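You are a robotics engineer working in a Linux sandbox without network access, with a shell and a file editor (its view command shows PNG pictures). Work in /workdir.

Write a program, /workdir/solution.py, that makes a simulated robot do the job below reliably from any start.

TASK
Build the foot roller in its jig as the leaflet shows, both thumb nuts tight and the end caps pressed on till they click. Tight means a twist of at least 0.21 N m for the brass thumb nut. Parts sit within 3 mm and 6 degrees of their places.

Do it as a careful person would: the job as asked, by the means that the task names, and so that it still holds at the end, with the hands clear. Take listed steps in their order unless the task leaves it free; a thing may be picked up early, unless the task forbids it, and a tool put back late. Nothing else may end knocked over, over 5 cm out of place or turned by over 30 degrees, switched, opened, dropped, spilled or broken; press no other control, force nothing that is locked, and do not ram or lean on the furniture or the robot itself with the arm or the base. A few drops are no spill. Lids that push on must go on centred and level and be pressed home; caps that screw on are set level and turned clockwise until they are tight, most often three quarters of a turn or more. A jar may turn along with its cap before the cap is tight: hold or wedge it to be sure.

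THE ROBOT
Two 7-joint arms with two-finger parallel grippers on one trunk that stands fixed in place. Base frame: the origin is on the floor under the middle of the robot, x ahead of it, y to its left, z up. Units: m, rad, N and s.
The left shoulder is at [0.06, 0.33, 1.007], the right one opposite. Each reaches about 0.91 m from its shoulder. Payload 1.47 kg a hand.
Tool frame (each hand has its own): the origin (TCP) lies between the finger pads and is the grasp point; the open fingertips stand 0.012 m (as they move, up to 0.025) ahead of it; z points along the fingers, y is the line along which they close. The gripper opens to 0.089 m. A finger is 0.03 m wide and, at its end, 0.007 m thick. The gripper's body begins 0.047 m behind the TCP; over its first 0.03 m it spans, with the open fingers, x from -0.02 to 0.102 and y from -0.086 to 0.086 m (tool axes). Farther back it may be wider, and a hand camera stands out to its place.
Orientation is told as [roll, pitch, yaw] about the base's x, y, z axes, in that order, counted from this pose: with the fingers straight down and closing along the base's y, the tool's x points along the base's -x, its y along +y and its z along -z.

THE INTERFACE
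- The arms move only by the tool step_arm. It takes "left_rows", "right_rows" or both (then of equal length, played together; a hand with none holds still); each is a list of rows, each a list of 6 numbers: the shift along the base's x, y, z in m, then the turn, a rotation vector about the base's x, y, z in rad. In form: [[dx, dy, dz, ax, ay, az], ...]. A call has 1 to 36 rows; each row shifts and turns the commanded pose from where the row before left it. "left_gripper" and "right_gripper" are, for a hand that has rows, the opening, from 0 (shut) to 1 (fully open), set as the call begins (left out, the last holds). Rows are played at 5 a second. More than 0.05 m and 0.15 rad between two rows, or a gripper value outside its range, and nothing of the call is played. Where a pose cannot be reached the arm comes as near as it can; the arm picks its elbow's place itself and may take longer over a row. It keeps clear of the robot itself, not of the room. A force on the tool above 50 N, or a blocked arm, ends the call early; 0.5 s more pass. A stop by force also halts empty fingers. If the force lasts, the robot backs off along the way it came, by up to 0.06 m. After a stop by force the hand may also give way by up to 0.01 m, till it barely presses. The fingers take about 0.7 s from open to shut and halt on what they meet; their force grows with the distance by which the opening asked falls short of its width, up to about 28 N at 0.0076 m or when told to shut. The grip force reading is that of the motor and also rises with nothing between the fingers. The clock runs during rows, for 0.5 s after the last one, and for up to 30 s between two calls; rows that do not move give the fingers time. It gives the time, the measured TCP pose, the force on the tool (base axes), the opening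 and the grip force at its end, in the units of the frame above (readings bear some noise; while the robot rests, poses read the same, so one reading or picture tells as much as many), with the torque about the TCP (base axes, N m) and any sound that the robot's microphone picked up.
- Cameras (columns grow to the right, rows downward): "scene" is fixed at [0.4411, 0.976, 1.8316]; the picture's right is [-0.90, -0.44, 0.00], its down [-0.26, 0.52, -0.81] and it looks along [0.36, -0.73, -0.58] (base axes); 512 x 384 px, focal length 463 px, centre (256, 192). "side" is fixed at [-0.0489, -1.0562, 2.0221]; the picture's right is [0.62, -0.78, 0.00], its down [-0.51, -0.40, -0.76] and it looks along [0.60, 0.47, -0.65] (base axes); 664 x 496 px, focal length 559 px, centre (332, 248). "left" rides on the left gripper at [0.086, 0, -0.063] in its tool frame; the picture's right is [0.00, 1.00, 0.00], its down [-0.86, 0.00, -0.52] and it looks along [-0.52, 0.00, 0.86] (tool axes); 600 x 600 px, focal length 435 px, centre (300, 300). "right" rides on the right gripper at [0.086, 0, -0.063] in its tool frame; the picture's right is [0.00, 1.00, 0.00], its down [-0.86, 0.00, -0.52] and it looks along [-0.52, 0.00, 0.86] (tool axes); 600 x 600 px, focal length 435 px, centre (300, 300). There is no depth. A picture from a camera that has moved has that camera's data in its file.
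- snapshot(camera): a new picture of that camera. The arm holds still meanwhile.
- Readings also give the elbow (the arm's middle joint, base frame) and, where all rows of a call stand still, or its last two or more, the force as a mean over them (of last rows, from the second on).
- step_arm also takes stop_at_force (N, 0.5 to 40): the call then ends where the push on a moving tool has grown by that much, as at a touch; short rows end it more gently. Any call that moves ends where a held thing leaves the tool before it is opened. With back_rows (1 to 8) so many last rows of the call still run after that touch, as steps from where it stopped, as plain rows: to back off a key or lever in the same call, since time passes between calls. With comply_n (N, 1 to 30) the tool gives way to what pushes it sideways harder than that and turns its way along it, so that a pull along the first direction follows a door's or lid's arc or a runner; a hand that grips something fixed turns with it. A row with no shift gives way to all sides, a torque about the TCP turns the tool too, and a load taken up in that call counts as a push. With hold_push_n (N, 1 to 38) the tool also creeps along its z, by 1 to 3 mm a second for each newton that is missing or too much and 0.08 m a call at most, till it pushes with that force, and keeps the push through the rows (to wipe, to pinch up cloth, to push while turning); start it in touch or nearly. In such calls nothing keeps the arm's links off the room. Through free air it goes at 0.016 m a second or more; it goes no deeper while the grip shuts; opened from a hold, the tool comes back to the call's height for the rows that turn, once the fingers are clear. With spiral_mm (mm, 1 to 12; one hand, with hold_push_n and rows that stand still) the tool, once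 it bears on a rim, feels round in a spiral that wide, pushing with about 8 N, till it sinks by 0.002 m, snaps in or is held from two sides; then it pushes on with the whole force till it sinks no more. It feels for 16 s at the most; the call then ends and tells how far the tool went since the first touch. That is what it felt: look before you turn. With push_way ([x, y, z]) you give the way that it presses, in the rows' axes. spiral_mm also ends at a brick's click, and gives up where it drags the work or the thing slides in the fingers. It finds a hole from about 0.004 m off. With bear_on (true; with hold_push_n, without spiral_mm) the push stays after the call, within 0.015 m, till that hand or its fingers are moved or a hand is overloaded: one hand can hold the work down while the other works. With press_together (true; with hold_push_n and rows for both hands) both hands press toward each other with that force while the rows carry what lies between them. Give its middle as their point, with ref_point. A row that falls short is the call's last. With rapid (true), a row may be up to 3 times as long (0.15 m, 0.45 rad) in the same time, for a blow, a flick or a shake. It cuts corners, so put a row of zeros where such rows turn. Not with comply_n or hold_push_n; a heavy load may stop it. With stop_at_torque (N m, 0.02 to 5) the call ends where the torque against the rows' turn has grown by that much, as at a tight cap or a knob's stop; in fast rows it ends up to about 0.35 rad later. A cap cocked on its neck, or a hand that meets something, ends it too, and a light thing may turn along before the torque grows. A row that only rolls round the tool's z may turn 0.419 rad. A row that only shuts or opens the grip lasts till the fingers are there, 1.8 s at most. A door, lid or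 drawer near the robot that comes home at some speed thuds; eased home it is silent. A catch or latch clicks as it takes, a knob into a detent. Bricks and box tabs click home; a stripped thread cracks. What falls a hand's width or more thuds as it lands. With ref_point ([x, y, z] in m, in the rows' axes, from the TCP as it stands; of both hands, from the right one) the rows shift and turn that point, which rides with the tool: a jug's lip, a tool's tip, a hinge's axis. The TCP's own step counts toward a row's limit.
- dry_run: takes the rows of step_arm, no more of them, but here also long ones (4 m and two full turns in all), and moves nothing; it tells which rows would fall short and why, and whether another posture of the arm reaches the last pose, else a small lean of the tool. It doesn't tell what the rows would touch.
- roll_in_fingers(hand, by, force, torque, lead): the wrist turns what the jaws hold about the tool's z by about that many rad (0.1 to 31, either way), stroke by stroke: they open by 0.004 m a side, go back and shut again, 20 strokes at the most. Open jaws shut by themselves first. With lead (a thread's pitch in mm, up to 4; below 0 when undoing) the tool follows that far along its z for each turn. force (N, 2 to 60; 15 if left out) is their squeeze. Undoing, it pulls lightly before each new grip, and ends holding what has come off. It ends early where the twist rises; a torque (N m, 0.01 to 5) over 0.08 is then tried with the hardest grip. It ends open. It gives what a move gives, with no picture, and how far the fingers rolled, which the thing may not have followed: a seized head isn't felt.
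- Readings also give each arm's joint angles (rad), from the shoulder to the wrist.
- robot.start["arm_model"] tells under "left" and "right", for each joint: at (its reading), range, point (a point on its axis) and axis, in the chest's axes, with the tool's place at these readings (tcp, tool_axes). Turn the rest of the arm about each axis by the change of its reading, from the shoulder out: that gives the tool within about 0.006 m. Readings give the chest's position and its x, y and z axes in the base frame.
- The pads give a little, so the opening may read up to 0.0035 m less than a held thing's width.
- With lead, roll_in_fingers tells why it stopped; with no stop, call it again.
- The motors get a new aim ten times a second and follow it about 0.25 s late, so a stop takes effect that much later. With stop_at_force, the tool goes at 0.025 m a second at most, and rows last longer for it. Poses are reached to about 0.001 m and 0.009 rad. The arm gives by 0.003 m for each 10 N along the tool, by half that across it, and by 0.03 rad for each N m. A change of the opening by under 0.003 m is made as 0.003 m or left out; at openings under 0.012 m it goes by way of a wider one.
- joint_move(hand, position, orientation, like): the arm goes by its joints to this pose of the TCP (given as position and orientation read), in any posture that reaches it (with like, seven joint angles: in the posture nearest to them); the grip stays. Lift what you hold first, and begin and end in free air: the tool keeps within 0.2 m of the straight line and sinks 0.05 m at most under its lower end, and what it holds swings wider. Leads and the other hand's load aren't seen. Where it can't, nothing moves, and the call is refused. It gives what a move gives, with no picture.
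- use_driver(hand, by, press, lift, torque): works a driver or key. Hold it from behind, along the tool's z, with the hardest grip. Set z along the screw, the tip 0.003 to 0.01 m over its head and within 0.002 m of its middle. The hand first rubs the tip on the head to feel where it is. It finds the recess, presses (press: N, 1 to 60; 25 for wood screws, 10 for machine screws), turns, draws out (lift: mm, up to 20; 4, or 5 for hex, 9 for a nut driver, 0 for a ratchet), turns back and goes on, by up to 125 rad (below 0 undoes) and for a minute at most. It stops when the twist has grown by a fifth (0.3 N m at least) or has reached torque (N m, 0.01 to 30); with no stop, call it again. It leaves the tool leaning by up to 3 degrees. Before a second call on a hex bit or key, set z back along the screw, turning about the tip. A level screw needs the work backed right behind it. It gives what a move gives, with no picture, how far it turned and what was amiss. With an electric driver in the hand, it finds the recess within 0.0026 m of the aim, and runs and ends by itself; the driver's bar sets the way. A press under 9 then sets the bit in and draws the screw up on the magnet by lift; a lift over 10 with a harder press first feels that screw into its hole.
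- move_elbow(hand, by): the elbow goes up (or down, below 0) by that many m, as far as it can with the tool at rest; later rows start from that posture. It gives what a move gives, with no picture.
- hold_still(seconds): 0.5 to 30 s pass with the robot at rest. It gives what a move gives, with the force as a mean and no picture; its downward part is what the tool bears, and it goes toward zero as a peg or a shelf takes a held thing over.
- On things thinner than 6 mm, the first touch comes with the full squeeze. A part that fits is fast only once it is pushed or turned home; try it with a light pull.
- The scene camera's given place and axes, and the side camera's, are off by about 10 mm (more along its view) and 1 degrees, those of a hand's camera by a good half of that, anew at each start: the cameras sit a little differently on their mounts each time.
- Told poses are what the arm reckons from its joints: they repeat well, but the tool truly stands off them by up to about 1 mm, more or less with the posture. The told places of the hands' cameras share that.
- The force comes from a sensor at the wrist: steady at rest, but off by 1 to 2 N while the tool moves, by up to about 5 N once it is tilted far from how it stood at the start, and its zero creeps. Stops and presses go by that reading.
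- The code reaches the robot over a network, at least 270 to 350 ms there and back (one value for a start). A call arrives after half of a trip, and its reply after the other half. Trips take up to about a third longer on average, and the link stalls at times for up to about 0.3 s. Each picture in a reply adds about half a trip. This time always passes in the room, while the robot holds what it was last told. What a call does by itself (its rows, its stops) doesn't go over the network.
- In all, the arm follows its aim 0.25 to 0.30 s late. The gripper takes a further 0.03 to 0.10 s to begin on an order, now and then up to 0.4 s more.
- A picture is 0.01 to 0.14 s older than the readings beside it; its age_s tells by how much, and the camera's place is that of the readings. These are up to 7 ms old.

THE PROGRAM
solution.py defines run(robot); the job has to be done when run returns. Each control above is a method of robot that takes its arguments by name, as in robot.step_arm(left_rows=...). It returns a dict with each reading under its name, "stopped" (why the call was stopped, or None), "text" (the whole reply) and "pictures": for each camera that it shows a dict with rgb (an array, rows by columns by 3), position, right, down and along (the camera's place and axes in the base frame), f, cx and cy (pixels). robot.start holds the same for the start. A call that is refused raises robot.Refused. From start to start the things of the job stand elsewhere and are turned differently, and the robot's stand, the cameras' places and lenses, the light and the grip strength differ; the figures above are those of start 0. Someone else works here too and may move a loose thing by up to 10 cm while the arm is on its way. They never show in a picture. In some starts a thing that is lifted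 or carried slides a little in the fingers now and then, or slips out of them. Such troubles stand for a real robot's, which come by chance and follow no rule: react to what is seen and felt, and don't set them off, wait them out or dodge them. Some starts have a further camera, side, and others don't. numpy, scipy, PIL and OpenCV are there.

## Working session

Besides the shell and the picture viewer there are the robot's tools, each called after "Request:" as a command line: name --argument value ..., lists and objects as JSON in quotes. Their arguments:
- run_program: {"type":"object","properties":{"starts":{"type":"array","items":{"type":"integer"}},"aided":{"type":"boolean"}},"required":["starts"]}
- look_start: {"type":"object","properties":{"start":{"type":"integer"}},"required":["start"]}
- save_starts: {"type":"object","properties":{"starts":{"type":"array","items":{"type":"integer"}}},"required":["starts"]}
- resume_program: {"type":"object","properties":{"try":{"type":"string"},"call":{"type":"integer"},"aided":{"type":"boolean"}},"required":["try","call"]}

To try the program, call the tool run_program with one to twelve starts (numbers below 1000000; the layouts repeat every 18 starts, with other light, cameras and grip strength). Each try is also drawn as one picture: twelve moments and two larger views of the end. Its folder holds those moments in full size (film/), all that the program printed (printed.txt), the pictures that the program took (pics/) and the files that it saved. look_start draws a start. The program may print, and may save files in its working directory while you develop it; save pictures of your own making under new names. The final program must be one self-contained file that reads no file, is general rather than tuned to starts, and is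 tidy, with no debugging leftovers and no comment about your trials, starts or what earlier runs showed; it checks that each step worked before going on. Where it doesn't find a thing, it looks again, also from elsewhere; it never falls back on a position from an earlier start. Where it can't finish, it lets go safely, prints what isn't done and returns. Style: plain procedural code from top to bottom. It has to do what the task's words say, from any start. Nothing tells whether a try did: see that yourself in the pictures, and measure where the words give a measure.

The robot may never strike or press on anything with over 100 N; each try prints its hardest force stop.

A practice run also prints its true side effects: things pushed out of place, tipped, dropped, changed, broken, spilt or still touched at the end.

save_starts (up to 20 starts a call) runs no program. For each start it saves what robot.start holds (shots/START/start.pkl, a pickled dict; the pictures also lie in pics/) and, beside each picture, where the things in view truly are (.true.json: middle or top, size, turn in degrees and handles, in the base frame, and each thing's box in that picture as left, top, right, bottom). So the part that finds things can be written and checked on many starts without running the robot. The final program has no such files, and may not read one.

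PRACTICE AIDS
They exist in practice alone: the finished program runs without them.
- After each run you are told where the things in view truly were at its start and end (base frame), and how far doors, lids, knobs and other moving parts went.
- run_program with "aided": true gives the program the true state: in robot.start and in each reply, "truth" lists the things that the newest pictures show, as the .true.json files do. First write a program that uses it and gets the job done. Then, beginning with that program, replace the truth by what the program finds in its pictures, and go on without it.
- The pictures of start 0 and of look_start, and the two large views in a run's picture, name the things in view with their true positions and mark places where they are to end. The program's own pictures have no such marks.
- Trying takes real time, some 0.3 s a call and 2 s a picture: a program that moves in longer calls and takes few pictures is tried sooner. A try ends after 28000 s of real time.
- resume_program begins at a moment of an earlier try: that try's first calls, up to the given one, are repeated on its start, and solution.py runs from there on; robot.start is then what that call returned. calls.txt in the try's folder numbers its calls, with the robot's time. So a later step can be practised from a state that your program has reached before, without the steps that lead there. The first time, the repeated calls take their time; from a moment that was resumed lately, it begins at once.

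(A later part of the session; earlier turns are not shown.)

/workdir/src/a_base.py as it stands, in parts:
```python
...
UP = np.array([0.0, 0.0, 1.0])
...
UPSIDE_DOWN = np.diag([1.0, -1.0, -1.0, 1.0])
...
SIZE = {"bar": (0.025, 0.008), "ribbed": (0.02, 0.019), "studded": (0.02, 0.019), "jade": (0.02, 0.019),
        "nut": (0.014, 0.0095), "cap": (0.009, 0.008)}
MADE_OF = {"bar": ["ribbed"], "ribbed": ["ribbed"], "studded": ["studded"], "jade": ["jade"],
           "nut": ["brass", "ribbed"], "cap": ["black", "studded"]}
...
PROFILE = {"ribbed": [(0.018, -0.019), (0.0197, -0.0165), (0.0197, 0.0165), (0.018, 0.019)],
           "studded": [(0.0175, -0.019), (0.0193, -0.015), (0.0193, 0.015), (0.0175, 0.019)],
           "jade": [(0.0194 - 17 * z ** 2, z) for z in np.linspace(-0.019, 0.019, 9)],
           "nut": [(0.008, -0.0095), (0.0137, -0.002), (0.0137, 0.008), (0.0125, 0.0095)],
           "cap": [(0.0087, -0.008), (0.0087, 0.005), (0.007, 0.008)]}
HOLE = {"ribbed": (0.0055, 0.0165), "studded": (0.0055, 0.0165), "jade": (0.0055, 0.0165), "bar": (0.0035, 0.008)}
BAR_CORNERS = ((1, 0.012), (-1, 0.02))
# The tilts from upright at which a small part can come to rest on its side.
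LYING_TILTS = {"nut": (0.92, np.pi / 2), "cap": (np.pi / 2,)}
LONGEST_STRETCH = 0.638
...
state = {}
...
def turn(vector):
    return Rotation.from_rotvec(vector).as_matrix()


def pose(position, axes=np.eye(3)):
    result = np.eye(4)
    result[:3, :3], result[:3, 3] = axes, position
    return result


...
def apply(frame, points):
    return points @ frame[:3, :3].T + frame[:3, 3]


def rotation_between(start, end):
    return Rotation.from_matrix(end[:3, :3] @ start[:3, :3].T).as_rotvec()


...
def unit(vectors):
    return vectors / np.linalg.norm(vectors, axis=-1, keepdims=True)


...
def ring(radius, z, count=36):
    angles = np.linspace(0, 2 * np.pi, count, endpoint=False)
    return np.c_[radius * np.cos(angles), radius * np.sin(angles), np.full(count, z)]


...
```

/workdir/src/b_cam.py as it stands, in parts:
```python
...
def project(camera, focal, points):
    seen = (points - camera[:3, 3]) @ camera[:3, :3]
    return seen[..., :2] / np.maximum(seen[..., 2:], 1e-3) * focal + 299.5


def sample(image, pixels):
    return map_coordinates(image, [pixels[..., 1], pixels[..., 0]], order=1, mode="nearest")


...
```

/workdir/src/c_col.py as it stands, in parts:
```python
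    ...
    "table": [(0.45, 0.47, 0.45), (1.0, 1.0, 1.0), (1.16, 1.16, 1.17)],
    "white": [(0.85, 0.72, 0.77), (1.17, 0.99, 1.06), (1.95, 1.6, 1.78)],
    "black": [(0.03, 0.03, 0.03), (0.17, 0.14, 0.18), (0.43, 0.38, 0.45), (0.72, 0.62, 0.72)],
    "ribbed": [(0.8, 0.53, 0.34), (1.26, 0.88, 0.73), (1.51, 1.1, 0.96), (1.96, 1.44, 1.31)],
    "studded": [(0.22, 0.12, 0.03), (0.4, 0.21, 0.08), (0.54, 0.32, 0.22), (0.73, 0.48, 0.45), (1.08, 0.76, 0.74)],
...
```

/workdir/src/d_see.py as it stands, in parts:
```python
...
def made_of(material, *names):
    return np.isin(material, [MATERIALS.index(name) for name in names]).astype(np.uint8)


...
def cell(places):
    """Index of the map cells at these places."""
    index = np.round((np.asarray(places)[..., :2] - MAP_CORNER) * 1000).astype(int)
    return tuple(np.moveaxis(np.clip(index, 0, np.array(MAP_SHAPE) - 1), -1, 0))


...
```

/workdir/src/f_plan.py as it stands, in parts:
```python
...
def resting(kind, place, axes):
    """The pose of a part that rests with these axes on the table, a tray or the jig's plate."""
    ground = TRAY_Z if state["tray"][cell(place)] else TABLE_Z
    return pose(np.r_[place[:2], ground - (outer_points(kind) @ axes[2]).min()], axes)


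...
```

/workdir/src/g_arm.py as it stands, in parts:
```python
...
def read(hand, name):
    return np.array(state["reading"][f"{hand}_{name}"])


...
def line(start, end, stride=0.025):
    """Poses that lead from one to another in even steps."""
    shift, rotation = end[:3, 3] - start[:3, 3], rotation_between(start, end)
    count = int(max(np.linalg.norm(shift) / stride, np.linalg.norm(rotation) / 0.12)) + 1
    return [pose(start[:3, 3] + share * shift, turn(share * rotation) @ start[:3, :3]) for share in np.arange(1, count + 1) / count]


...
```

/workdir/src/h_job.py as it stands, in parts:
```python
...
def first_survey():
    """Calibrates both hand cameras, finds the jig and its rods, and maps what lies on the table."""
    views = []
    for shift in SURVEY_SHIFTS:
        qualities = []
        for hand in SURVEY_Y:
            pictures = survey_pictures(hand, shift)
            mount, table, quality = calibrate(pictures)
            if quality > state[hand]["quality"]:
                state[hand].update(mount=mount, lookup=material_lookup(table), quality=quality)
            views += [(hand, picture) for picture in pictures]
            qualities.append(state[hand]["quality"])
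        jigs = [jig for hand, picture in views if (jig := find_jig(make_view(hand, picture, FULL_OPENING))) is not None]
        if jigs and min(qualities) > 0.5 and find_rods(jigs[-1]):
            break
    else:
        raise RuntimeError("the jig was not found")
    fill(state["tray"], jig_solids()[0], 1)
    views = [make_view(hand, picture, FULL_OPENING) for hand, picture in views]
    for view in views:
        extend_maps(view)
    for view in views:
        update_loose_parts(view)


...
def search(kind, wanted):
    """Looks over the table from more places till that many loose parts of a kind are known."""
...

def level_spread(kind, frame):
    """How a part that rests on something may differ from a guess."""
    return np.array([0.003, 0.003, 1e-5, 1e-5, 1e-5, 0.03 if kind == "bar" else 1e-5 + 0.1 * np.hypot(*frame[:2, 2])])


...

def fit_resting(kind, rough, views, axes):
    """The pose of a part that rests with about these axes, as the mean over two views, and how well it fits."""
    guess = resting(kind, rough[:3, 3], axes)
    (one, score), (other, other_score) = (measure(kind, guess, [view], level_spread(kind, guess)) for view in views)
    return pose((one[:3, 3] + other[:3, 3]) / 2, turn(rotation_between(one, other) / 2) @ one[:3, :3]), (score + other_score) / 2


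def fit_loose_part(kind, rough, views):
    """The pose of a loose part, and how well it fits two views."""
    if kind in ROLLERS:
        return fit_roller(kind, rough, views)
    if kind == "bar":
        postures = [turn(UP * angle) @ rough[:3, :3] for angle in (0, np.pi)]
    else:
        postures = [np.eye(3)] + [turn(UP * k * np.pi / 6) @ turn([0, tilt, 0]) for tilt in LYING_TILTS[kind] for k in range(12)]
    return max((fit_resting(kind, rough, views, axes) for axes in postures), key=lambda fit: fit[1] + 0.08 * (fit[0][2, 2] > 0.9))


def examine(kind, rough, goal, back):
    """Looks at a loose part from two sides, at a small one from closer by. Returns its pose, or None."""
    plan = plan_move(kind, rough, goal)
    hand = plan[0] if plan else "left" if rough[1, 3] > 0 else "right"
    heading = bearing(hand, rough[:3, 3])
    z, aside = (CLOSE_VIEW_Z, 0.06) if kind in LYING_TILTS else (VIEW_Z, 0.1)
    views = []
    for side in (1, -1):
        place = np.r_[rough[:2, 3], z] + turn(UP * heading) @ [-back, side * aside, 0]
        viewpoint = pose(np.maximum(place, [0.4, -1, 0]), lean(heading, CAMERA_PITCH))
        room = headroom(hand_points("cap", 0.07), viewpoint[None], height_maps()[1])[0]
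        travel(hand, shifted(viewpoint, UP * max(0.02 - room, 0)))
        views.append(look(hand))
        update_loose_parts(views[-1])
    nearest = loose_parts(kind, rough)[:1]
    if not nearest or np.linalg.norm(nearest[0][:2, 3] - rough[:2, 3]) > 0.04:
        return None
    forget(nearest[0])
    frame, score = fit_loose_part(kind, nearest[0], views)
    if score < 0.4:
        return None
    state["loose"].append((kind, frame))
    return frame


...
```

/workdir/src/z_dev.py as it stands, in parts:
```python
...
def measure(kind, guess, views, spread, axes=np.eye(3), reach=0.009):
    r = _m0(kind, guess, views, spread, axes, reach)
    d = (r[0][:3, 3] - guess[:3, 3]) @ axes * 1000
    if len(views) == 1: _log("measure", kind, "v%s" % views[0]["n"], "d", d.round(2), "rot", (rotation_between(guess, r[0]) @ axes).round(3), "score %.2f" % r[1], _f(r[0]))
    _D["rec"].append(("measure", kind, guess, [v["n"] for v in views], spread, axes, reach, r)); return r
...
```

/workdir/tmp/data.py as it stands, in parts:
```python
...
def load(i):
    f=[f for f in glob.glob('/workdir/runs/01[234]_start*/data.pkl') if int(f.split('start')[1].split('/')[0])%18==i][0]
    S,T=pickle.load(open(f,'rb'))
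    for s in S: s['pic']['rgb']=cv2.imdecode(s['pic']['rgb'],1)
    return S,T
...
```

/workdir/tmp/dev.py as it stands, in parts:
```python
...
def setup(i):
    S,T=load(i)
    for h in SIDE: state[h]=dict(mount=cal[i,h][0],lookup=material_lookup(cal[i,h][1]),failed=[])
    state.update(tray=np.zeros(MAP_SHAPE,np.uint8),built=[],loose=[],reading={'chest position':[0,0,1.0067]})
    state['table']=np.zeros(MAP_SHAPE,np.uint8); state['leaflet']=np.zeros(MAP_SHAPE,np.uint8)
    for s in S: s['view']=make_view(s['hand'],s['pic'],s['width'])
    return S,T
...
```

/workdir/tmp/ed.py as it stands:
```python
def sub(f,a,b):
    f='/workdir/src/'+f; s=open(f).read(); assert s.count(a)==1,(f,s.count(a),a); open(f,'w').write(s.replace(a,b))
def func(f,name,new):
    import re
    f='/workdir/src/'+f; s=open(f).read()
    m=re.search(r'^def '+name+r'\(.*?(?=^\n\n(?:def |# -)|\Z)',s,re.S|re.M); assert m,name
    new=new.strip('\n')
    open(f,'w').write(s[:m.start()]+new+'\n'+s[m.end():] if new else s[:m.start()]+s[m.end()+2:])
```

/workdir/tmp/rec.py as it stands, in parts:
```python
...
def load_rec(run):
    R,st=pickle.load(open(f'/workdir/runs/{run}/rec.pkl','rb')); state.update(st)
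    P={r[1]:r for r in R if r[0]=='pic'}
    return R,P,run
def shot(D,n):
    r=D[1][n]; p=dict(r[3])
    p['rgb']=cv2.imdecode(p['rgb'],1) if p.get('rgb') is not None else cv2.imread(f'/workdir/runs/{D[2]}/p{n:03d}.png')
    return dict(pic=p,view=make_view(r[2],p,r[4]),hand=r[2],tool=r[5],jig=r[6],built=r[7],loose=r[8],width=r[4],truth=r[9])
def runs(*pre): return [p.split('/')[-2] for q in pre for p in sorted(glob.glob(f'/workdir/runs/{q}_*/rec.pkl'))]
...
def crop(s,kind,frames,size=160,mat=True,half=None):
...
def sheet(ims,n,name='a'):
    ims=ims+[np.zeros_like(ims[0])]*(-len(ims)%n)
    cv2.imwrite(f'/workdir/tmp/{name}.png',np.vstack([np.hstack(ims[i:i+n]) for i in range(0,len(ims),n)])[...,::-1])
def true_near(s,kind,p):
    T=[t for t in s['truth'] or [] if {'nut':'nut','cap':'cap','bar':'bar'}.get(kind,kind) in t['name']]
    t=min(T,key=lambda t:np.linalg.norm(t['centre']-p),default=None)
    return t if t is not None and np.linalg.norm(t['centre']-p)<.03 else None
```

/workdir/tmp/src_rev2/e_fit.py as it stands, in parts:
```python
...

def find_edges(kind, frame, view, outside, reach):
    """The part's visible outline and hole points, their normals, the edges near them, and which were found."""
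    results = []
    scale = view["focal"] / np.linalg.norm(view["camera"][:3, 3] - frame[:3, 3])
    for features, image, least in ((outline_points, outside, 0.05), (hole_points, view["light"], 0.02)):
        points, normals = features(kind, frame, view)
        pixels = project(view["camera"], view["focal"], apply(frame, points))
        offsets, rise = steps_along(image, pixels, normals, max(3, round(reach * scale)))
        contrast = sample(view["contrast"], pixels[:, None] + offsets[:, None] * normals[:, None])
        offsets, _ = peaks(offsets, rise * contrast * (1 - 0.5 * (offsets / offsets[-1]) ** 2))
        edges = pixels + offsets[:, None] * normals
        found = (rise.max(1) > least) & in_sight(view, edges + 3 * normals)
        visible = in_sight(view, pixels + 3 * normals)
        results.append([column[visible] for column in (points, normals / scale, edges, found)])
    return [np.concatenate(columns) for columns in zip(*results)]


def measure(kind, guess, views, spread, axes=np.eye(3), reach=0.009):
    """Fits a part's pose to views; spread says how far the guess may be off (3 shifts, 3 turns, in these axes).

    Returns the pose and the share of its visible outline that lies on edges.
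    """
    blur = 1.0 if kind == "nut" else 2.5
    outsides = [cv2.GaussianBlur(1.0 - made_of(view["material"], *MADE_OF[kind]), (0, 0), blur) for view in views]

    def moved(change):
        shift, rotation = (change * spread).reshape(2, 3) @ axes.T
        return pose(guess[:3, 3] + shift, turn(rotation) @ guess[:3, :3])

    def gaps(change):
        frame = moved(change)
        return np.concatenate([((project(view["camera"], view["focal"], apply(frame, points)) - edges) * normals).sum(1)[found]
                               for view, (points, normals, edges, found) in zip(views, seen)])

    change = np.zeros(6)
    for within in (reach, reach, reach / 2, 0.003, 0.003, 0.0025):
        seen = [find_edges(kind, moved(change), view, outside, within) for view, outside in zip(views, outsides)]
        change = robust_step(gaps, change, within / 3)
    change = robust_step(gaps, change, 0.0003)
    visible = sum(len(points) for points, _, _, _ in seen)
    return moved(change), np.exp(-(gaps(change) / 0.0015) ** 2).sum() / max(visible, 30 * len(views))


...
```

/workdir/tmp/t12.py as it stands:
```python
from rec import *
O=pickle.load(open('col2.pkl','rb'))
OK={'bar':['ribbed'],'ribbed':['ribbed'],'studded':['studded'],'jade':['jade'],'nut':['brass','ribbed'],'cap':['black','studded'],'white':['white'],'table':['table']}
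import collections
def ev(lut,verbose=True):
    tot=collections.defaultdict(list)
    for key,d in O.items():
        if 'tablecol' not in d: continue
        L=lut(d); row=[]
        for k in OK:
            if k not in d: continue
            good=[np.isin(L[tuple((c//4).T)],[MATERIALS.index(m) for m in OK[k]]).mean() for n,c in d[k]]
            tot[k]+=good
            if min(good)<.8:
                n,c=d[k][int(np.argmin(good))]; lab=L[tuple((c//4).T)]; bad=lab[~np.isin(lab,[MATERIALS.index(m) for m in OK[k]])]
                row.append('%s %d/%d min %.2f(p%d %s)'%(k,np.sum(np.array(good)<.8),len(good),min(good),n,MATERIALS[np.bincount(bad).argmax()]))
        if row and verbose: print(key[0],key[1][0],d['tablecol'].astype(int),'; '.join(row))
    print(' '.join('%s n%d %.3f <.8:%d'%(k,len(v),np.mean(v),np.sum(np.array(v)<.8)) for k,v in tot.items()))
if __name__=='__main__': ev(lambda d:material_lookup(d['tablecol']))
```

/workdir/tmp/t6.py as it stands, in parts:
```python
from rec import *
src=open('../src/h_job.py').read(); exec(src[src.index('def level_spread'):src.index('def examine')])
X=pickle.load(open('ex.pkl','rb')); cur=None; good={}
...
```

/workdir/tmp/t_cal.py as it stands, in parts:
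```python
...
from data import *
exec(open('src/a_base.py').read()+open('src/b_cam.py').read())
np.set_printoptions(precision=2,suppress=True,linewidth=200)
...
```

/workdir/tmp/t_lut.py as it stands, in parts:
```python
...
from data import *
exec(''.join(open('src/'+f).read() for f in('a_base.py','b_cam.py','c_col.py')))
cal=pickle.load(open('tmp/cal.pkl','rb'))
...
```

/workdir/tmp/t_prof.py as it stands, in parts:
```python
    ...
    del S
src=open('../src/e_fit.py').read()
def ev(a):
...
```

View /workdir/tmp/a.png

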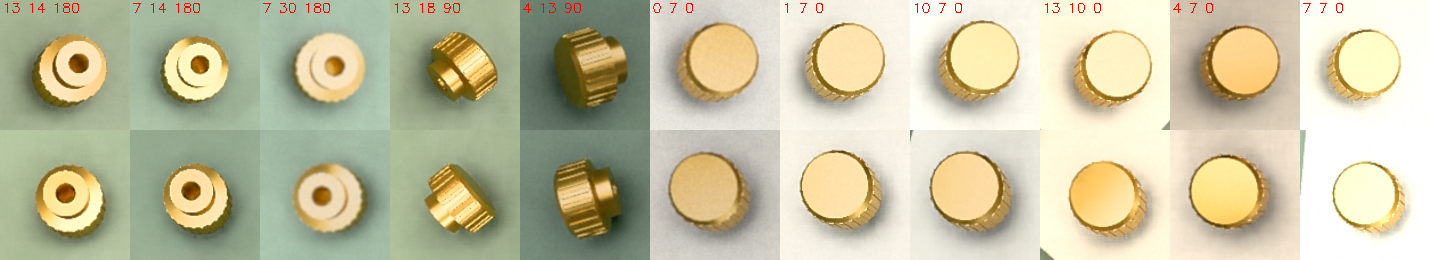

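View /workdir/tmp/b.png

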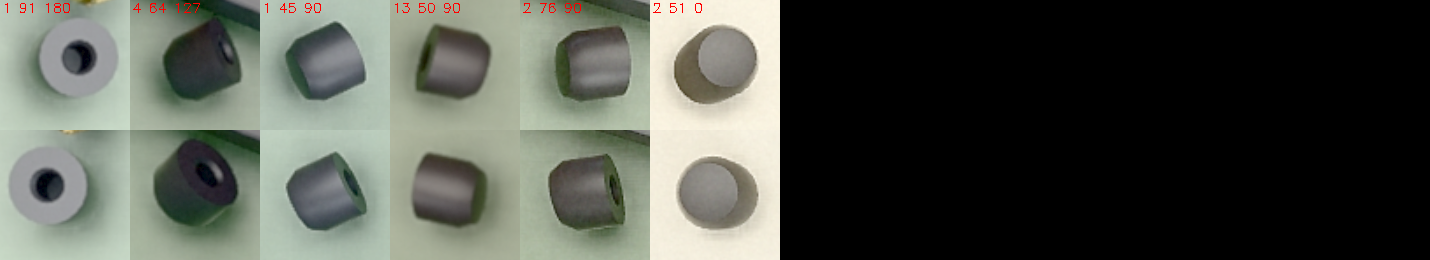

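```bash
cd /workdir/tmp; cat > mk_small.py <<'E'
from rec import *
import re,collections
X=[]
for run in runs('018'):
    D=load_rec(run)
    for l in open(f'/workdir/runs/{run}/log.txt'):
        m=re.search(r'FIT (\w+) \[(\d+), (\d+)\]',l)
        if not m: continue
        kind,ns=m[1],[int(m[2]),int(m[3])]
        G=next(r[2] for r in D[0] if r[0]=='measure' and r[3]==ns[:1])
        t=true_near(dict(truth=D[1][ns[1]][9]),kind,G[:3,3])
        S=[shot(D,n) for n in ns]
        X.append((run,kind,G,ns,t,[s['pic'] for s in S],[state[s['hand']]['mount'] for s in S],S[0]['hand'],bool(state['tray'][cell(G[:3,3])])))
for x in X:
    for p in x[5]: p['rgb']=None
pickle.dump(X,open('small.pkl','wb'))
print(collections.Counter((x[1],None if x[4] is None else x[4]['tilt']) for x in X))
print([x[4] for x in X if x[4] and x[4]['tilt'] in(46,127)]); print([x[4] for x in X if x[4] and x[4]['tilt']==90][::3])
E
python mk_small.py | cut -c1-1500
```

```text
Counter({('nut', 0): 13, ('nut', 90): 13, ('nut', 180): 9, ('cap', 90): 9, ('cap', 0): 8, ('cap', None): 4, ('cap', 127): 4, ('cap', 180): 2, ('cap', 87): 1, ('nut', 46): 1})
[{'name': 'black end cap', 'centre': [0.56, -0.083, 0.749], 'size': [0.018, 0.018, 0.016], 'yaw': 158.0, 'tilt': 127, 'foot_top_z': [0.734, 0.764]}, {'name': 'brass thumb nut', 'centre': [0.458, -0.287, 0.753], 'size': [0.028, 0.027, 0.019], 'yaw': 121.0, 'tilt': 46, 'foot_top_z': [0.732, 0.773]}, {'name': 'black end cap', 'centre': [0.458, -0.282, 0.749], 'size': [0.018, 0.018, 0.016], 'yaw': -159.0, 'tilt': 127, 'foot_top_z': [0.735, 0.762]}, {'name': 'black end cap', 'centre': [0.449, -0.14, 0.749], 'size': [0.018, 0.018, 0.016], 'yaw': -99.0, 'tilt': 127, 'foot_top_z': [0.735, 0.762]}, {'name': 'black end cap', 'centre': [0.513, -0.158, 0.749], 'size':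 [0.018, 0.018, 0.016], 'yaw': 10.0, 'tilt': 127, 'foot_top_z': [0.734, 0.764]}]
[{'name': 'brass thumb nut', 'centre': [0.613, -0.262, 0.753], 'size': [0.028, 0.027, 0.019], 'yaw': 140.0, 'tilt': 90, 'foot_top_z': [0.734, 0.772]}, {'name': 'brass thumb nut', 'centre': [0.605, -0.128, 0.753], 'size': [0.028, 0.027, 0.019], 'yaw': 160.0, 'tilt': 90, 'foot_top_z': [0.736, 0.771]}, {'name': 'brass thumb nut', 'centre': [0.632, -0.296, 0.753], 'size': [0.028, 0.027, 0.019], 'yaw': 152.0, 'tilt': 90, 'foot_top_z': [0.736, 0.771]}, {'name': 'brass thumb nut', 'centre': [0.52, 0.002, 0.753], 'size': [0.028, 0.027, 0.019], 'yaw': 31.0, 'tilt': 90, 'foot_top_z': [0.736, 0.771]}, {'name': 'black end cap', 'centre': [0.588, -0.06, 0.749], 'size': [0.018, 0.018, 0.016], 'yaw': 67.0, 'tilt': 90, 'foot_top_z': [0.738, 0.76]}, {'name': 'black end cap', 'centre': [0.522, -0.095, 0.749], 'size': [0.018, 0.018, 0.016], 'yaw': -166.0, 'tilt': 90, 'foot_top_z': [0.738, 0.76]}, {'name': 'black end cap', 'centre': [0.414, -0.112, 0.749], 'size': [0.018, 0.018, 0.016], 'yaw': -79.0, 'tilt': 90, 'foot_top_z': [0.738, 0.76]}, {'name': 'brass thumb nut', 'centre': [0.465, -0.095, 0.753], 'size': [0.028, 0.027, 0.019], 'yaw': 148.0, 'tilt': 90, 'foot_top_z': [0.734, 0.772]}]
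```

```bash
cd /workdir/tmp; cat > t14.py <<'E'
from rec import *
from scipy.optimize import minimize
src=open('../src/h_job.py').read(); exec(src[src.index('def level_spread'):src.index('def examine')])
X=pickle.load(open('small.pkl','rb')); cur=None; data={'nut':[],'cap':[]}
for run,kind,G,ns,t,*_ in X:
    if t is None: continue
    if run!=cur: D=load_rec(run); cur=run
    V=[shot(D,n)['view'] for n in ns]
    tilt=np.radians(t['tilt']); hs=range(12) if 0<t['tilt']<180 else [0]
    best=None
    for k in hs:
        G=pose(t['centre'],turn(UP*k*np.pi/6)@turn([0,tilt,0]))
        f=[measure(kind,G,[v],level_spread(kind,G)) for v in V]
        if best is None or sum(s for _,s in f)>sum(s for _,s in best): best=f
    for (F,s),v in zip(best,V): data[kind].append((F,{k:v[k] for k in v},t['tilt'],s))
def outline_rz(kind):
    pts=[]
    for F,v,tilt,s in data[kind]:
        if not 80<tilt<100: continue
        out=cv2.GaussianBlur(1.0-made_of(v['material'],*MADE_OF[kind]),(0,0),1.5)
        p,nrm,e,found=find_edges(kind,F,v,out,.004)
        cam=v['camera']; ray=np.c_[(e-299.5)/v['focal'],np.ones(len(e))]@cam[:3,:3].T
        o=apply(np.linalg.inv(F),cam[:3,3]); d=ray@F[:3,:3]
        k=-(d[:,:2]@o[:2])/(d[:,:2]**2).sum(1); q=o+k[:,None]*d
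        if abs(unit(o)[2])<.2: pts.append(np.c_[np.hypot(q[:,0],q[:,1]),q[:,2]][found])
    return np.vstack(pts)
ims=[]
for kind in data:
    P=outline_rz(kind); im=np.full((560,400,3),255,np.uint8)
    for g in range(-12,17,2): cv2.line(im,(0,280-g*20),(400,280-g*20),(220,220,220)); cv2.line(im,(g*20,0),(g*20,560),(220,220,220) if g%10 else (150,150,150))
    cv2.line(im,(0,280),(400,280),(150,150,150))
    for r,z in P: cv2.circle(im,(int(r*2e4),int(280-z*2e4)),1,(0,0,0),-1)
    cv2.polylines(im,[np.array([(int(r*2e4),int(280-z*2e4)) for r,z in PROFILE[kind]])],False,(255,0,0)); ims.append(im)
sheet(ims,2)
E
time python t14.py
```

```text
real	0m11.302s
user	0m10.656s
sys	0m0.897s
```

View /workdir/tmp/a.png

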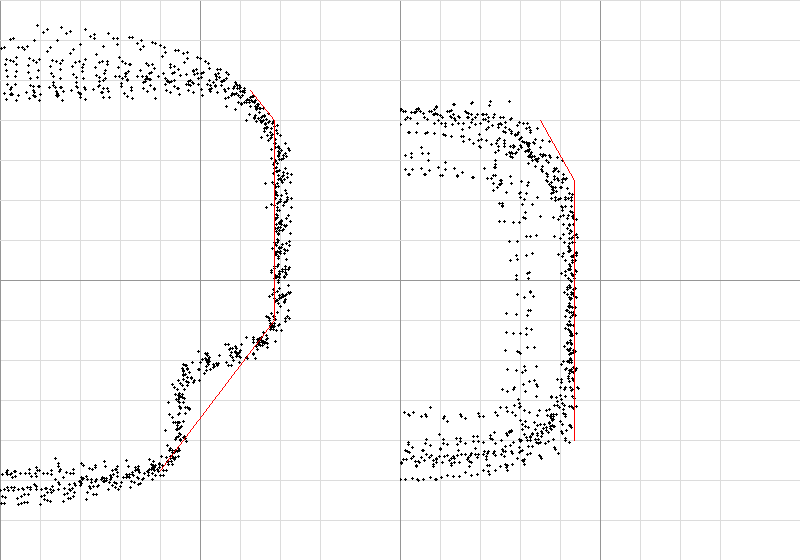

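```bash
cd /workdir/tmp; cat > t15.py <<'E'
from rec import *
X=pickle.load(open('small.pkl','rb')); cur=None; ims=[]
for run,kind,G,ns,t,*_ in X:
    if t is None or kind!='cap' or t['tilt']==0: continue
    if run!=cur: D=load_rec(run); cur=run
    s=shot(D,ns[0]); im=crop(s,kind,[pose(t['centre'])],size=150,half=34)
    im[:150]=(255*(im[:150]/255)**.7).astype(np.uint8)
    cv2.putText(im,'%s %d %d'%(run[9:],ns[0],t['tilt']),(2,12),0,.45,(255,0,0),1); ims.append(im)
sheet(ims,8)
E
python t15.py
```

```text
(no output)
```

View /workdir/tmp/a.png

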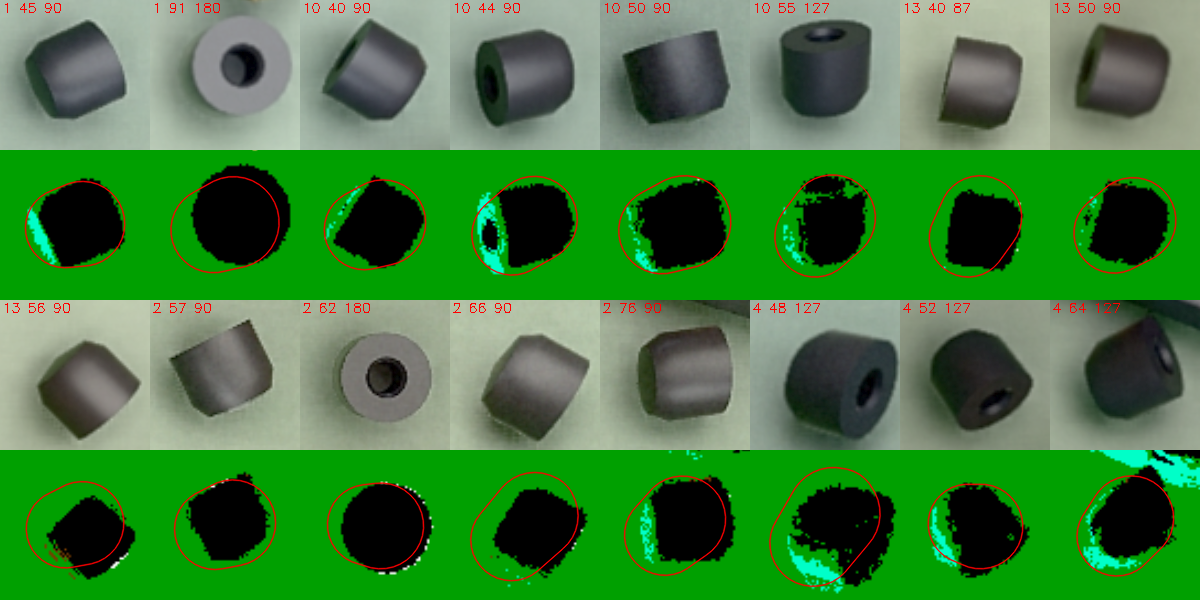

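```bash
cd /workdir/tmp; cat ed.py; cp -r ../src src_rev3; cat > e1.py <<'E'
from ed import *
sub('a_base.py','''"nut": [(0.008, -0.0095), (0.0137, -0.002), (0.0137, 0.008), (0.0125, 0.0095)],
           "cap": [(0.0087, -0.008), (0.0087, 0.005), (0.007, 0.008)]}''','''"nut": [(0.0085, -0.0095), (0.0137, -0.003), (0.0137, 0.008), (0.0125, 0.0095)],
           "cap": [(0.0087, -0.008), (0.0087, 0.004), (0.0063, 0.008)]}''')
sub('a_base.py','''# The tilts from upright at which a small part can come to rest on its side.
LYING_TILTS = {"nut": (0.92, np.pi / 2), "cap": (np.pi / 2,)}''','''# The tilts from upright at which a small part can come to rest on its side.
LYING_TILTS = {"nut": (0.8, np.pi / 2), "cap": (np.pi / 2, 2.22)}''')
sub('e_fit.py','''    blur = 1.0 if kind == "nut" else 2.5
    outsides = [cv2.GaussianBlur(1.0 - made_of(view["material"], *MADE_OF[kind]), (0, 0), blur) for view in views]
''','''    outsides = [outside_of(kind, view) for view in views]
''')
sub('e_fit.py','''def find_edges(''','''def outside_of(kind, view):
    """An image that rises from a part to what is behind it. A cap mirrors the table's colour, but stays darker."""
    other = cv2.GaussianBlur(1.0 - made_of(view["material"], *MADE_OF[kind]), (0, 0), 1.0 if kind == "nut" else 2.5)
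    return CW * other + LW * view["light"] if kind == "cap" else other


def bore_evidence(kind, frame, view):
    """Above zero if a nut or cap shows a dark bore in its foot, below zero if it shows one in its closed top."""
    facing = unit(view["camera"][:3, 3] - frame[:3, 3]) @ frame[:3, 2]
    rings = np.array([ring(radius, np.sign(facing) * SIZE[kind][1]) for radius in (0.002, 0.0053)])
    inner, outer = np.median(sample(view["light"], project(view["camera"], view["focal"], apply(frame, rings))), axis=1)
    return -np.sign(facing) * np.clip(outer - inner - 0.1, 0, 0.2) * (abs(facing) > 0.3)


def find_edges(''')
func('h_job.py','fit_resting','''def fit_resting(kind, rough, views, axes):
    """The pose of a part that rests with about these axes, as the mean over two views, and how well it fits."""
    guess = resting(kind, rough[:3, 3], axes)
    (one, other), scores = zip(*(measure(kind, guess, [view], level_spread(kind, guess)) for view in views))
    bore = 0 if kind == "bar" else bore_evidence(kind, one, views[0]) + bore_evidence(kind, other, views[1])
    middle = pose((one[:3, 3] + other[:3, 3]) / 2, turn(rotation_between(one, other) / 2) @ one[:3, :3])
    return middle, (sum(scores) + bore) / 2
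''')
sub('h_job.py','''        postures = [np.eye(3)] + [turn(UP * k * np.pi / 6) @ turn([0, tilt, 0]) for tilt in LYING_TILTS[kind] for k in range(12)]
    return max((fit_resting(kind, rough, views, axes) for axes in postures), key=lambda fit: fit[1] + 0.08 * (fit[0][2, 2] > 0.9))''','''        postures = [np.eye(3), UPSIDE_DOWN[:3, :3]]
        postures += [turn(UP * k * np.pi / 6) @ turn([0, tilt, 0]) for tilt in LYING_TILTS[kind] for k in range(12)]
    return max((fit_resting(kind, rough, views, axes) for axes in postures), key=lambda fit: fit[1] + 0.05 * (fit[0][2, 2] > 0.9))''')
E
python e1.py; cat > t16.py <<'E'
from rec import *
src=open('../src/h_job.py').read(); exec(src[src.index('def level_spread'):src.index('def examine')])
X=pickle.load(open('small.pkl','rb')); cur=None
CW,LW=map(float,sys.argv[2:4])
for run,kind,G,ns,t,*_ in X:
    if kind!=sys.argv[1]: continue
    if run!=cur: D=load_rec(run); cur=run
    V=[shot(D,n)['view'] for n in ns]; res={}
    for tilt in (0,np.pi)+LYING_TILTS[kind]:
        res[round(np.degrees(tilt))]=sorted([fit_resting(kind,G,V,turn(UP*k*np.pi/6)@turn([0,tilt,0])) for k in range(1 if tilt in(0,np.pi) else 12)],key=lambda f:-f[1])
    b=max(res,key=lambda k:res[k][0][1]+.05*(k==0)); F=res[b][0][0]
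    opp=max([s for f,s in res[b] if f[:3,2]@F[:3,2]<.5],default=0)
    tt=t and t['tilt']
    print(run[9:],ns[0],tt,'->',b,'' if tt is None or abs(tt-b)<5 else 'WRONG',' '.join('%.2f'%r[0][1] for r in res.values()),'opp %.2f'%opp, '' if not t else ((F[:3,3]-t['centre'])*1e3).round(0))
E
(python t16.py cap 0.4 0.8 > c1.txt &  python t16.py cap 0 1 > c2.txt; wait); paste c1.txt c2.txt | column -t -s$'\t'
```

```text
def sub(f,a,b):
    f='/workdir/src/'+f; s=open(f).read(); assert s.count(a)==1,(f,s.count(a),a); open(f,'w').write(s.replace(a,b))
def func(f,name,new):
    import re
    f='/workdir/src/'+f; s=open(f).read()
    m=re.search(r'^def '+name+r'\(.*?(?=^\n\n(?:def |# -)|\Z)',s,re.S|re.M); assert m,name
    new=new.strip('\n')
    open(f,'w').write(s[:m.start()]+new+'\n'+s[m.end():] if new else s[:m.start()]+s[m.end()+2:])Traceback (most recent call last):
  File "/workdir/tmp/t16.py", line 10, in <module>
    res[round(np.degrees(tilt))]=sorted([fit_resting(kind,G,V,turn(UP*k*np.pi/6)@turn([0,tilt,0])) for k in range(1 if tilt in(0,np.pi) else 12)],key=lambda f:-f[1])
                                         ~~~~~~~~~~~^^^^^^^^^^^^^^^^^^^^^^^^^^^^^^^^^^^^^^^^^^^^^^
  File "<string>", line 29, in fit_resting
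  File "<string>", line 29, in <genexpr>
  File "<string>", line 478, in measure
  File "<string>", line 445, in outside_of
NameError: name 'CW' is not defined
Traceback (most recent call last):
  File "/workdir/tmp/t16.py", line 10, in <module>
    res[round(np.degrees(tilt))]=sorted([fit_resting(kind,G,V,turn(UP*k*np.pi/6)@turn([0,tilt,0])) for k in range(1 if tilt in(0,np.pi) else 12)],key=lambda f:-f[1])
                                         ~~~~~~~~~~~^^^^^^^^^^^^^^^^^^^^^^^^^^^^^^^^^^^^^^^^^^^^^^
  File "<string>", line 29, in fit_resting
  File "<string>", line 29, in <genexpr>
  File "<string>", line 478, in measure
  File "<string>", line 445, in outside_of
NameError: name 'CW' is not defined
bash: column: command not found
```

```bash
cd /workdir/tmp; sed -i 's/^CW,LW=.*/import dev; dev.CW,dev.LW=map(float,sys.argv[2:4])/' t16.py; (python t16.py cap 0.4 0.8 > c1.txt &  python t16.py cap 0 1 > c2.txt; wait); paste c1.txt <(cut -d' ' -f5- c2.txt)
```

```text
0 34 0 -> 0  0.98 0.91 0.85 0.80 opp 0.00 [ 0.  1. -0.]	0  0.98 0.91 0.85 0.80 opp 0.00 [ 0.  1. -0.]
0 58 None -> 0  0.98 0.92 0.85 0.81 opp 0.00 	0  0.98 0.92 0.85 0.80 opp 0.00 
0 80 None -> 90  0.76 0.71 0.93 0.78 opp 0.79 	90  0.76 0.72 0.94 0.78 opp 0.79 
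1 36 0 -> 0  0.99 0.98 0.79 0.83 opp 0.00 [1. 0. 0.]	0  0.99 0.98 0.79 0.83 opp 0.00 [1. 0. 0.]
1 45 90 -> 90  0.81 0.80 0.91 0.80 opp 0.89 [ 0.  1. -0.]	90  0.80 0.80 0.91 0.80 opp 0.89 [ 0.  1. -0.]
1 69 None -> 0  0.99 0.98 0.81 0.95 opp 0.00 	0  0.99 0.98 0.81 0.95 opp 0.00 
1 91 180 -> 180  0.17 0.72 0.70 0.70 opp 0.00 [2. 2. 0.]	127 WRONG 0.23 0.29 0.50 0.52 opp 0.44 [ 1. -2.  2.]
10 34 0 -> 0  0.99 0.95 0.76 0.81 opp 0.00 [ 0.  0. -0.]	0  0.99 0.95 0.76 0.81 opp 0.00 [ 0.  0. -0.]
10 40 90 -> 90  0.80 0.79 0.86 0.82 opp 0.84 [ 1.  1. -0.]	90  0.80 0.79 0.86 0.82 opp 0.84 [ 1.  1. -0.]
10 44 90 -> 90  0.79 0.76 1.01 0.79 opp 0.82 [ 0.  0. -0.]	90  0.79 0.76 1.01 0.79 opp 0.82 [ 0.  0. -0.]
10 50 90 -> 90  0.76 0.71 0.89 0.71 opp 0.81 [-1.  0. -0.]	90  0.76 0.71 0.90 0.71 opp 0.81 [-1.  0. -0.]
10 55 127 -> 127  0.74 0.71 0.86 1.00 opp 0.80 [0. 1. 1.]	127  0.74 0.71 0.85 1.01 opp 0.80 [0. 1. 1.]
13 36 0 -> 0  0.97 0.90 0.85 0.82 opp 0.00 [-0.  0. -0.]	0  0.98 0.91 0.84 0.82 opp 0.00 [-0.  0. -0.]
13 40 87 -> 90  0.71 0.68 0.83 0.81 opp 0.80 [-3.  0. -0.]	90  0.71 0.68 0.83 0.81 opp 0.80 [-3.  0. -0.]
13 50 90 -> 90  0.79 0.76 0.84 0.82 opp 0.84 [ 1.  2. -0.]	90  0.79 0.76 0.84 0.82 opp 0.84 [ 1.  2. -0.]
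13 56 90 -> 90  0.80 0.77 0.88 0.73 opp 0.85 [-3.  0. -0.]	90  0.80 0.77 0.88 0.73 opp 0.85 [-3.  0. -0.]
2 51 0 -> 0  0.99 0.97 0.78 0.85 opp 0.00 [ 0. -0. -0.]	0  0.99 0.97 0.78 0.85 opp 0.00 [ 0. -0. -0.]
2 57 90 -> 90  0.77 0.73 0.90 0.78 opp 0.79 [ 0.  1. -0.]	90  0.75 0.71 0.89 0.75 opp 0.78 [ 1.  1. -0.]
2 62 180 -> 180  0.71 1.15 0.82 0.75 opp 0.00 [ 0. -0.  0.]	180  0.38 1.08 0.73 0.73 opp 0.00 [ 1. -0.  0.]
2 66 90 -> 90  0.80 0.78 0.91 0.77 opp 0.82 [-2.  0. -0.]	90  0.77 0.77 0.89 0.79 opp 0.80 [-2.  0. -0.]
2 76 90 -> 90  0.75 0.73 0.92 0.83 opp 0.84 [ 0. -0. -0.]	90  0.75 0.73 0.92 0.83 opp 0.84 [ 0. -0. -0.]
4 36 0 -> 0  0.99 0.95 0.79 0.81 opp 0.00 [ 1.  0. -0.]	0  0.99 0.95 0.79 0.81 opp 0.00 [ 1.  0. -0.]
4 42 0 -> 0  0.99 0.95 0.77 0.80 opp 0.00 [-2. -0. -0.]	0  0.99 0.95 0.77 0.81 opp 0.00 [-2. -0. -0.]
4 48 127 -> 127  0.61 0.63 0.86 1.13 opp 0.87 [-3.  0.  1.]	127  0.59 0.62 0.86 1.13 opp 0.87 [-3.  0.  1.]
4 52 127 -> 127  0.66 0.69 0.87 1.12 opp 0.87 [0. 0. 1.]	127  0.67 0.68 0.87 1.11 opp 0.87 [0. 0. 1.]
4 64 127 -> 127  0.67 0.65 0.75 0.98 opp 0.82 [1. 0. 1.]	127  0.60 0.61 0.77 0.94 opp 0.79 [1. 0. 1.]
7 34 0 -> 0  0.97 0.89 0.84 0.77 opp 0.00 [-0.  1. -0.]	0  0.97 0.90 0.83 0.78 opp 0.00 [-0.  1. -0.]
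7 58 None -> 0  0.97 0.90 0.77 0.78 opp 0.00 	0  0.97 0.91 0.77 0.78 opp 0.00 
```

```bash
cd /workdir/tmp; python - <<'E'
from ed import *
sub('e_fit.py','CW * other + LW * view["light"]','0.4 * other + 0.8 * view["light"]')
sub('c_col.py','"white": [(0.85, 0.72, 0.77), (1.17, 0.99, 1.06), (1.95, 1.6, 1.78)]','"white": [(0.85, 0.72, 0.78), (1.17, 0.99, 1.08), (1.93, 1.6, 1.8)]')
sub('c_col.py','(1.96, 1.44, 1.31)],','(1.96, 1.44, 1.31), (2.0, 1.55, 1.52), (1.45, 1.12, 1.1)],')
E
python t12.py | cut -c1-200 > c2.txt & python t16.py nut 0 0 > c1.txt; wait; cat c1.txt c2.txt; cat t8.py t10.py t_det.py
```

```text
0 7 0 -> 0  0.99 0.89 0.94 0.74 opp 0.00 [0. 1. 1.]
0 11 90 -> 90  0.58 0.61 0.70 0.88 opp 0.68 [-0. -0.  1.]
0 15 90 -> 90  0.59 0.61 0.66 0.85 opp 0.61 [-1.  0.  1.]
0 20 90 -> 90  0.59 0.61 0.76 0.88 opp 0.63 [-1. -0.  1.]
0 25 90 -> 90  0.60 0.63 0.68 0.89 opp 0.67 [-0. -1.  1.]
0 30 0 -> 0  0.92 0.92 0.89 0.76 opp 0.00 [-0. -0.  0.]
1 7 0 -> 0  0.98 0.84 0.94 0.73 opp 0.00 [1. 1. 1.]
1 11 180 -> 180  0.77 1.16 0.91 0.78 opp 0.00 [1. 1. 1.]
1 15 90 -> 90  0.60 0.62 0.68 0.87 opp 0.63 [0. 1. 1.]
1 22 90 -> 90  0.60 0.63 0.74 0.88 opp 0.63 [0. 1. 1.]
1 27 90 -> 90  0.59 0.60 0.72 0.90 opp 0.64 [ 1. -0.  1.]
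1 31 90 -> 90  0.65 0.67 0.75 0.93 opp 0.67 [1. 0. 1.]
10 7 0 -> 0  0.99 0.87 0.94 0.74 opp 0.00 [0. 0. 1.]
10 13 0 -> 0  0.95 0.92 0.92 0.74 opp 0.00 [0. 0. 1.]
10 17 0 -> 0  0.96 0.92 0.91 0.75 opp 0.00 [0. 1. 0.]
10 21 180 -> 180  0.74 1.17 0.89 0.88 opp 0.00 [0. 0. 1.]
10 25 90 -> 90  0.54 0.59 0.61 0.88 opp 0.66 [-2.  1.  1.]
10 30 0 -> 0  0.95 0.95 0.90 0.77 opp 0.00 [-1.  0.  0.]
13 10 0 -> 0  0.99 0.95 0.93 0.76 opp 0.00 [-3.  1.  0.]
13 14 180 -> 180  0.75 1.18 0.88 0.75 opp 0.00 [-3. -1.  1.]
13 18 90 -> 90  0.60 0.61 0.67 0.89 opp 0.65 [-3.  1.  1.]
13 23 0 -> 0  0.98 0.94 0.93 0.76 opp 0.00 [-2. -0.  0.]
13 27 180 -> 180  0.74 1.18 0.88 0.78 opp 0.00 [-3.  0.  1.]
13 31 90 -> 90  0.56 0.57 0.61 0.84 opp 0.62 [-0.  0.  1.]
4 7 0 -> 0  0.99 0.92 0.93 0.75 opp 0.00 [1. 0. 0.]
4 13 90 -> 90  0.60 0.60 0.65 0.89 opp 0.67 [-2. -1.  1.]
4 18 46 -> 46  0.81 0.74 0.97 0.81 opp 0.84 [-0.  0. -0.]
4 24 0 -> 0  0.95 0.92 0.91 0.74 opp 0.00 [1. 0. 0.]
4 28 180 -> 180  0.79 1.15 0.92 0.74 opp 0.00 [1. 1. 1.]
4 32 180 -> 180  0.76 1.16 0.90 0.73 opp 0.00 [1. 0. 1.]
7 7 0 -> 0  0.96 0.98 0.92 0.74 opp 0.00 [-1. -0.  0.]
7 14 180 -> 180  0.64 1.17 0.82 0.74 opp 0.00 [-1. -1.  0.]
7 18 90 -> 90  0.54 0.58 0.59 0.81 opp 0.63 [-1. -1.  1.]
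7 23 0 -> 0  0.93 0.96 0.90 0.75 opp 0.00 [-1. -1.  0.]
7 27 180 -> 180  0.65 1.18 0.84 0.75 opp 0.00 [-1. -1.  0.]
7 30 180 -> 180  0.74 1.15 0.89 0.75 opp 0.00 [-2. -1.  1.]
016_start55 r [100 123 103] ribbed 2/16 min 0.80(p28 brass)
016_start59 l [173 204 180] studded 1/7 min 0.73(p64 black)
018_start2 r [163 183 146] cap 1/12 min 0.78(p77 table)
018_start2 l [150 169 136] cap 1/5 min 0.73(p65 table)
018_start4 r [134 149 122] cap 1/8 min 0.79(p44 table)
bar n65 0.987 <.8:0 ribbed n241 0.931 <.8:2 studded n302 0.962 <.8:1 jade n111 0.966 <.8:0 nut n258 0.992 <.8:0 cap n135 0.955 <.8:3 white n18 1.000 <.8:0 table n24 1.000 <.8:0
from rec import *
ims=[]; st={}
for run in runs(*sys.argv[1:]):
    D=load_rec(run); R=[r for r in D[0] if r[0]=='measure']
    for a,b in zip(R,R[1:]):
        if a[4][0]==1e-6:
            s=shot(D,a[3][0]); d=(b[7][0][:3,3]-a[2][:3,3])*1e3; rot=np.linalg.norm(rotation_between(a[2],b[7][0]))
            st.setdefault(a[1],[]).append(a[7][1])
            if b[7][1]>a[7][1]+.1 or a[7][1]<.5:
                t=true_near(s,a[1],a[2][:3,3])
                print(run[9:],a[3],a[1],'still %.2f slid %.2f'%(a[7][1],b[7][1]),d.round(1),'%.2f'%rot,'true',None if t is None else (((t['centre']-a[2][:3,3])*1e3).round(0),t['tilt']))
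            if a[1]=='cap' or a[1]=='nut' and len(ims)%3==0: ims.append(crop(s,a[1],[a[2],b[7][0]],size=120,half=70))
for k,v in st.items(): print(k,len(v),np.percentile(v,[10,50,90]))
sheet(ims[:20],10)
# detection on every recorded picture against truth
from rec import *
from multiprocessing import Pool
cv2.setNumThreads(1)
def one(run):
    D=load_rec(run); out=[]; n_ok=0
    for n,r in D[1].items():
        if r[6] is None or r[9] is None or not (r[5][2,3]>.84 and abs(r[5][2,2]+np.cos(CAMERA_PITCH))<.01 and (r[5][2,3]>.99 or len(sys.argv)>2)) : continue
        s=shot(D,n); state['jig']=s['jig']; state['built']=s['built']
        if abs(s['width']-.04)<.001: continue
        for k,F in find_parts(s['view']):
            t=true_near(s,k,F[:3,3])
            if t is None and k!='cap' or k=='cap' and t is None and all(kk!='cap' or np.linalg.norm(F[:2,3]-G[:2,3])>.01 for kk,G in s['loose']): out.append('%d %s %s'%(n,k,F[:2,3].round(3)))
            else: n_ok+=1
    return '%s ok %d false: %s'%(run,n_ok,'; '.join(out)[:400])
for o in Pool(2).map(one,runs(sys.argv[1])): print(o)
from dev import *
from collections import Counter
from multiprocessing import Pool
def one(i):
    S,T=setup(i); out=[]
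    state['jig']=find_jig(S[0]['view']); measure_rods(S[1]['view'],range(4),.015)
    for s in S:
        if s['tag'] in('first','survey'): extend_maps(s['view'])
    for s in S:
        if s['tag'] in('first','survey'): update_loose_parts(s['view'])
    c=Counter(q for q,_ in state['loose'])
    if c!=KIT: out.append('COUNT %s'%dict(c))
    for k,s in enumerate(S):
        if s['tag']=='leaflet' or s['tag'][0] in('oblique',): continue
        F=find_parts(s['view']); margin=distance_inside(plan_view(masked(s['view'],jig_solids()),.76)>=0)
        TT=[t for t in s['truth'] if kind_of(t['name'])]
        for kind,P in F:
            d=[np.linalg.norm(P[:2,3]-t['centre'][:2]) for t in TT+T if kind_of(t['name'])==kind]
            if (not d or min(d)>.01) and kind!='cap': out.append(f'F {k} {kind} {P[:2,3]}')
        if sum(q=='cap' for q,_ in F)>2: out.append(f'caps {k}')
        for t in TT:
            kind=kind_of(t['name'])
            if margin[cell(t['centre'])]>(SIZE[kind][0]+.022 if kind!='bar' else .13) and not any(q==kind and np.linalg.norm(P[:2,3]-t['centre'][:2])<.012 for q,P in F): out.append(f'M {k} {s["tag"][0]} {kind}')
    return i,out
cv2.setNumThreads(1)
for i,o in Pool(2).map(one,range(18)):
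    if o: print(i,'; '.join(o)[:300])
```

```bash
cd /workdir/tmp; python - <<'E'
from ed import *
sub('h_job.py','key=lambda fit: fit[1] + 0.05 * (fit[0][2, 2] > 0.9))','key=lambda fit: fit[1] + 0.04 * fit[0][2, 2] ** 3)')
E
time python t_det.py; time python t10.py 018 x | cut -c1-420
```

```text
1 F 2 ribbed [ 0.725 -0.012]
2 F 1 ribbed [0.576 0.081]
3 M 18 low studded
7 F 11 nut [ 0.643 -0.313]
11 F 2 ribbed [ 0.691 -0.022]; M 19 high ribbed
13 F 1 ribbed [0.682 0.125]
14 M 22 low ribbed
17 F 6 ribbed [0.582 0.335]
018_start0 ok 277 false: 63 cap [ 0.646 -0.184]; 64 cap [ 0.645 -0.183]
018_start1 ok 303 false: 74 cap [ 0.618 -0.245]; 75 cap [ 0.617 -0.244]
018_start10 ok 41 false: 
018_start13 ok 81 false: 
018_start2 ok 168 false: 6 nut [ 0.621 -0.306]; 7 ribbed [ 0.607 -0.315]; 12 nut [ 0.622 -0.306]; 14 nut [ 0.593 -0.31 ]
018_start4 ok 84 false: 
018_start5 ok 0 false: 
018_start7 ok 275 false: 
real	0m54.939s
user	1m43.431s
sys	0m4.288s

real	0m38.185s
user	1m3.188s
sys	0m3.503s
```

```bash
cd /workdir/tmp; cat > t11.py <<'E'
from rec import *
ims=[]
def add(s,p,txt):
    im=crop(s,'ribbed',[pose(np.r_[p,.765])],size=200,half=90); cv2.putText(im,txt,(2,12),0,.45,(255,0,0),1); ims.append(im)
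for i,k,p in ((1,2,(.725,-.012)),(2,1,(.576,.081)),(7,11,(.643,-.313)),(11,2,(.691,-.022)),(13,1,(.682,.125)),(17,6,(.582,.335))):
    S,T=setup(i); add(S[k],p,'%d %d'%(i,k))
D=load_rec('018_start2')
for n,p in ((6,(.621,-.306)),(14,(.593,-.31))):
    s=shot(D,n); add(s,p,'s2 %d'%n)
sheet(ims,8)
E
python t11.py
```

```text
(no output)
```

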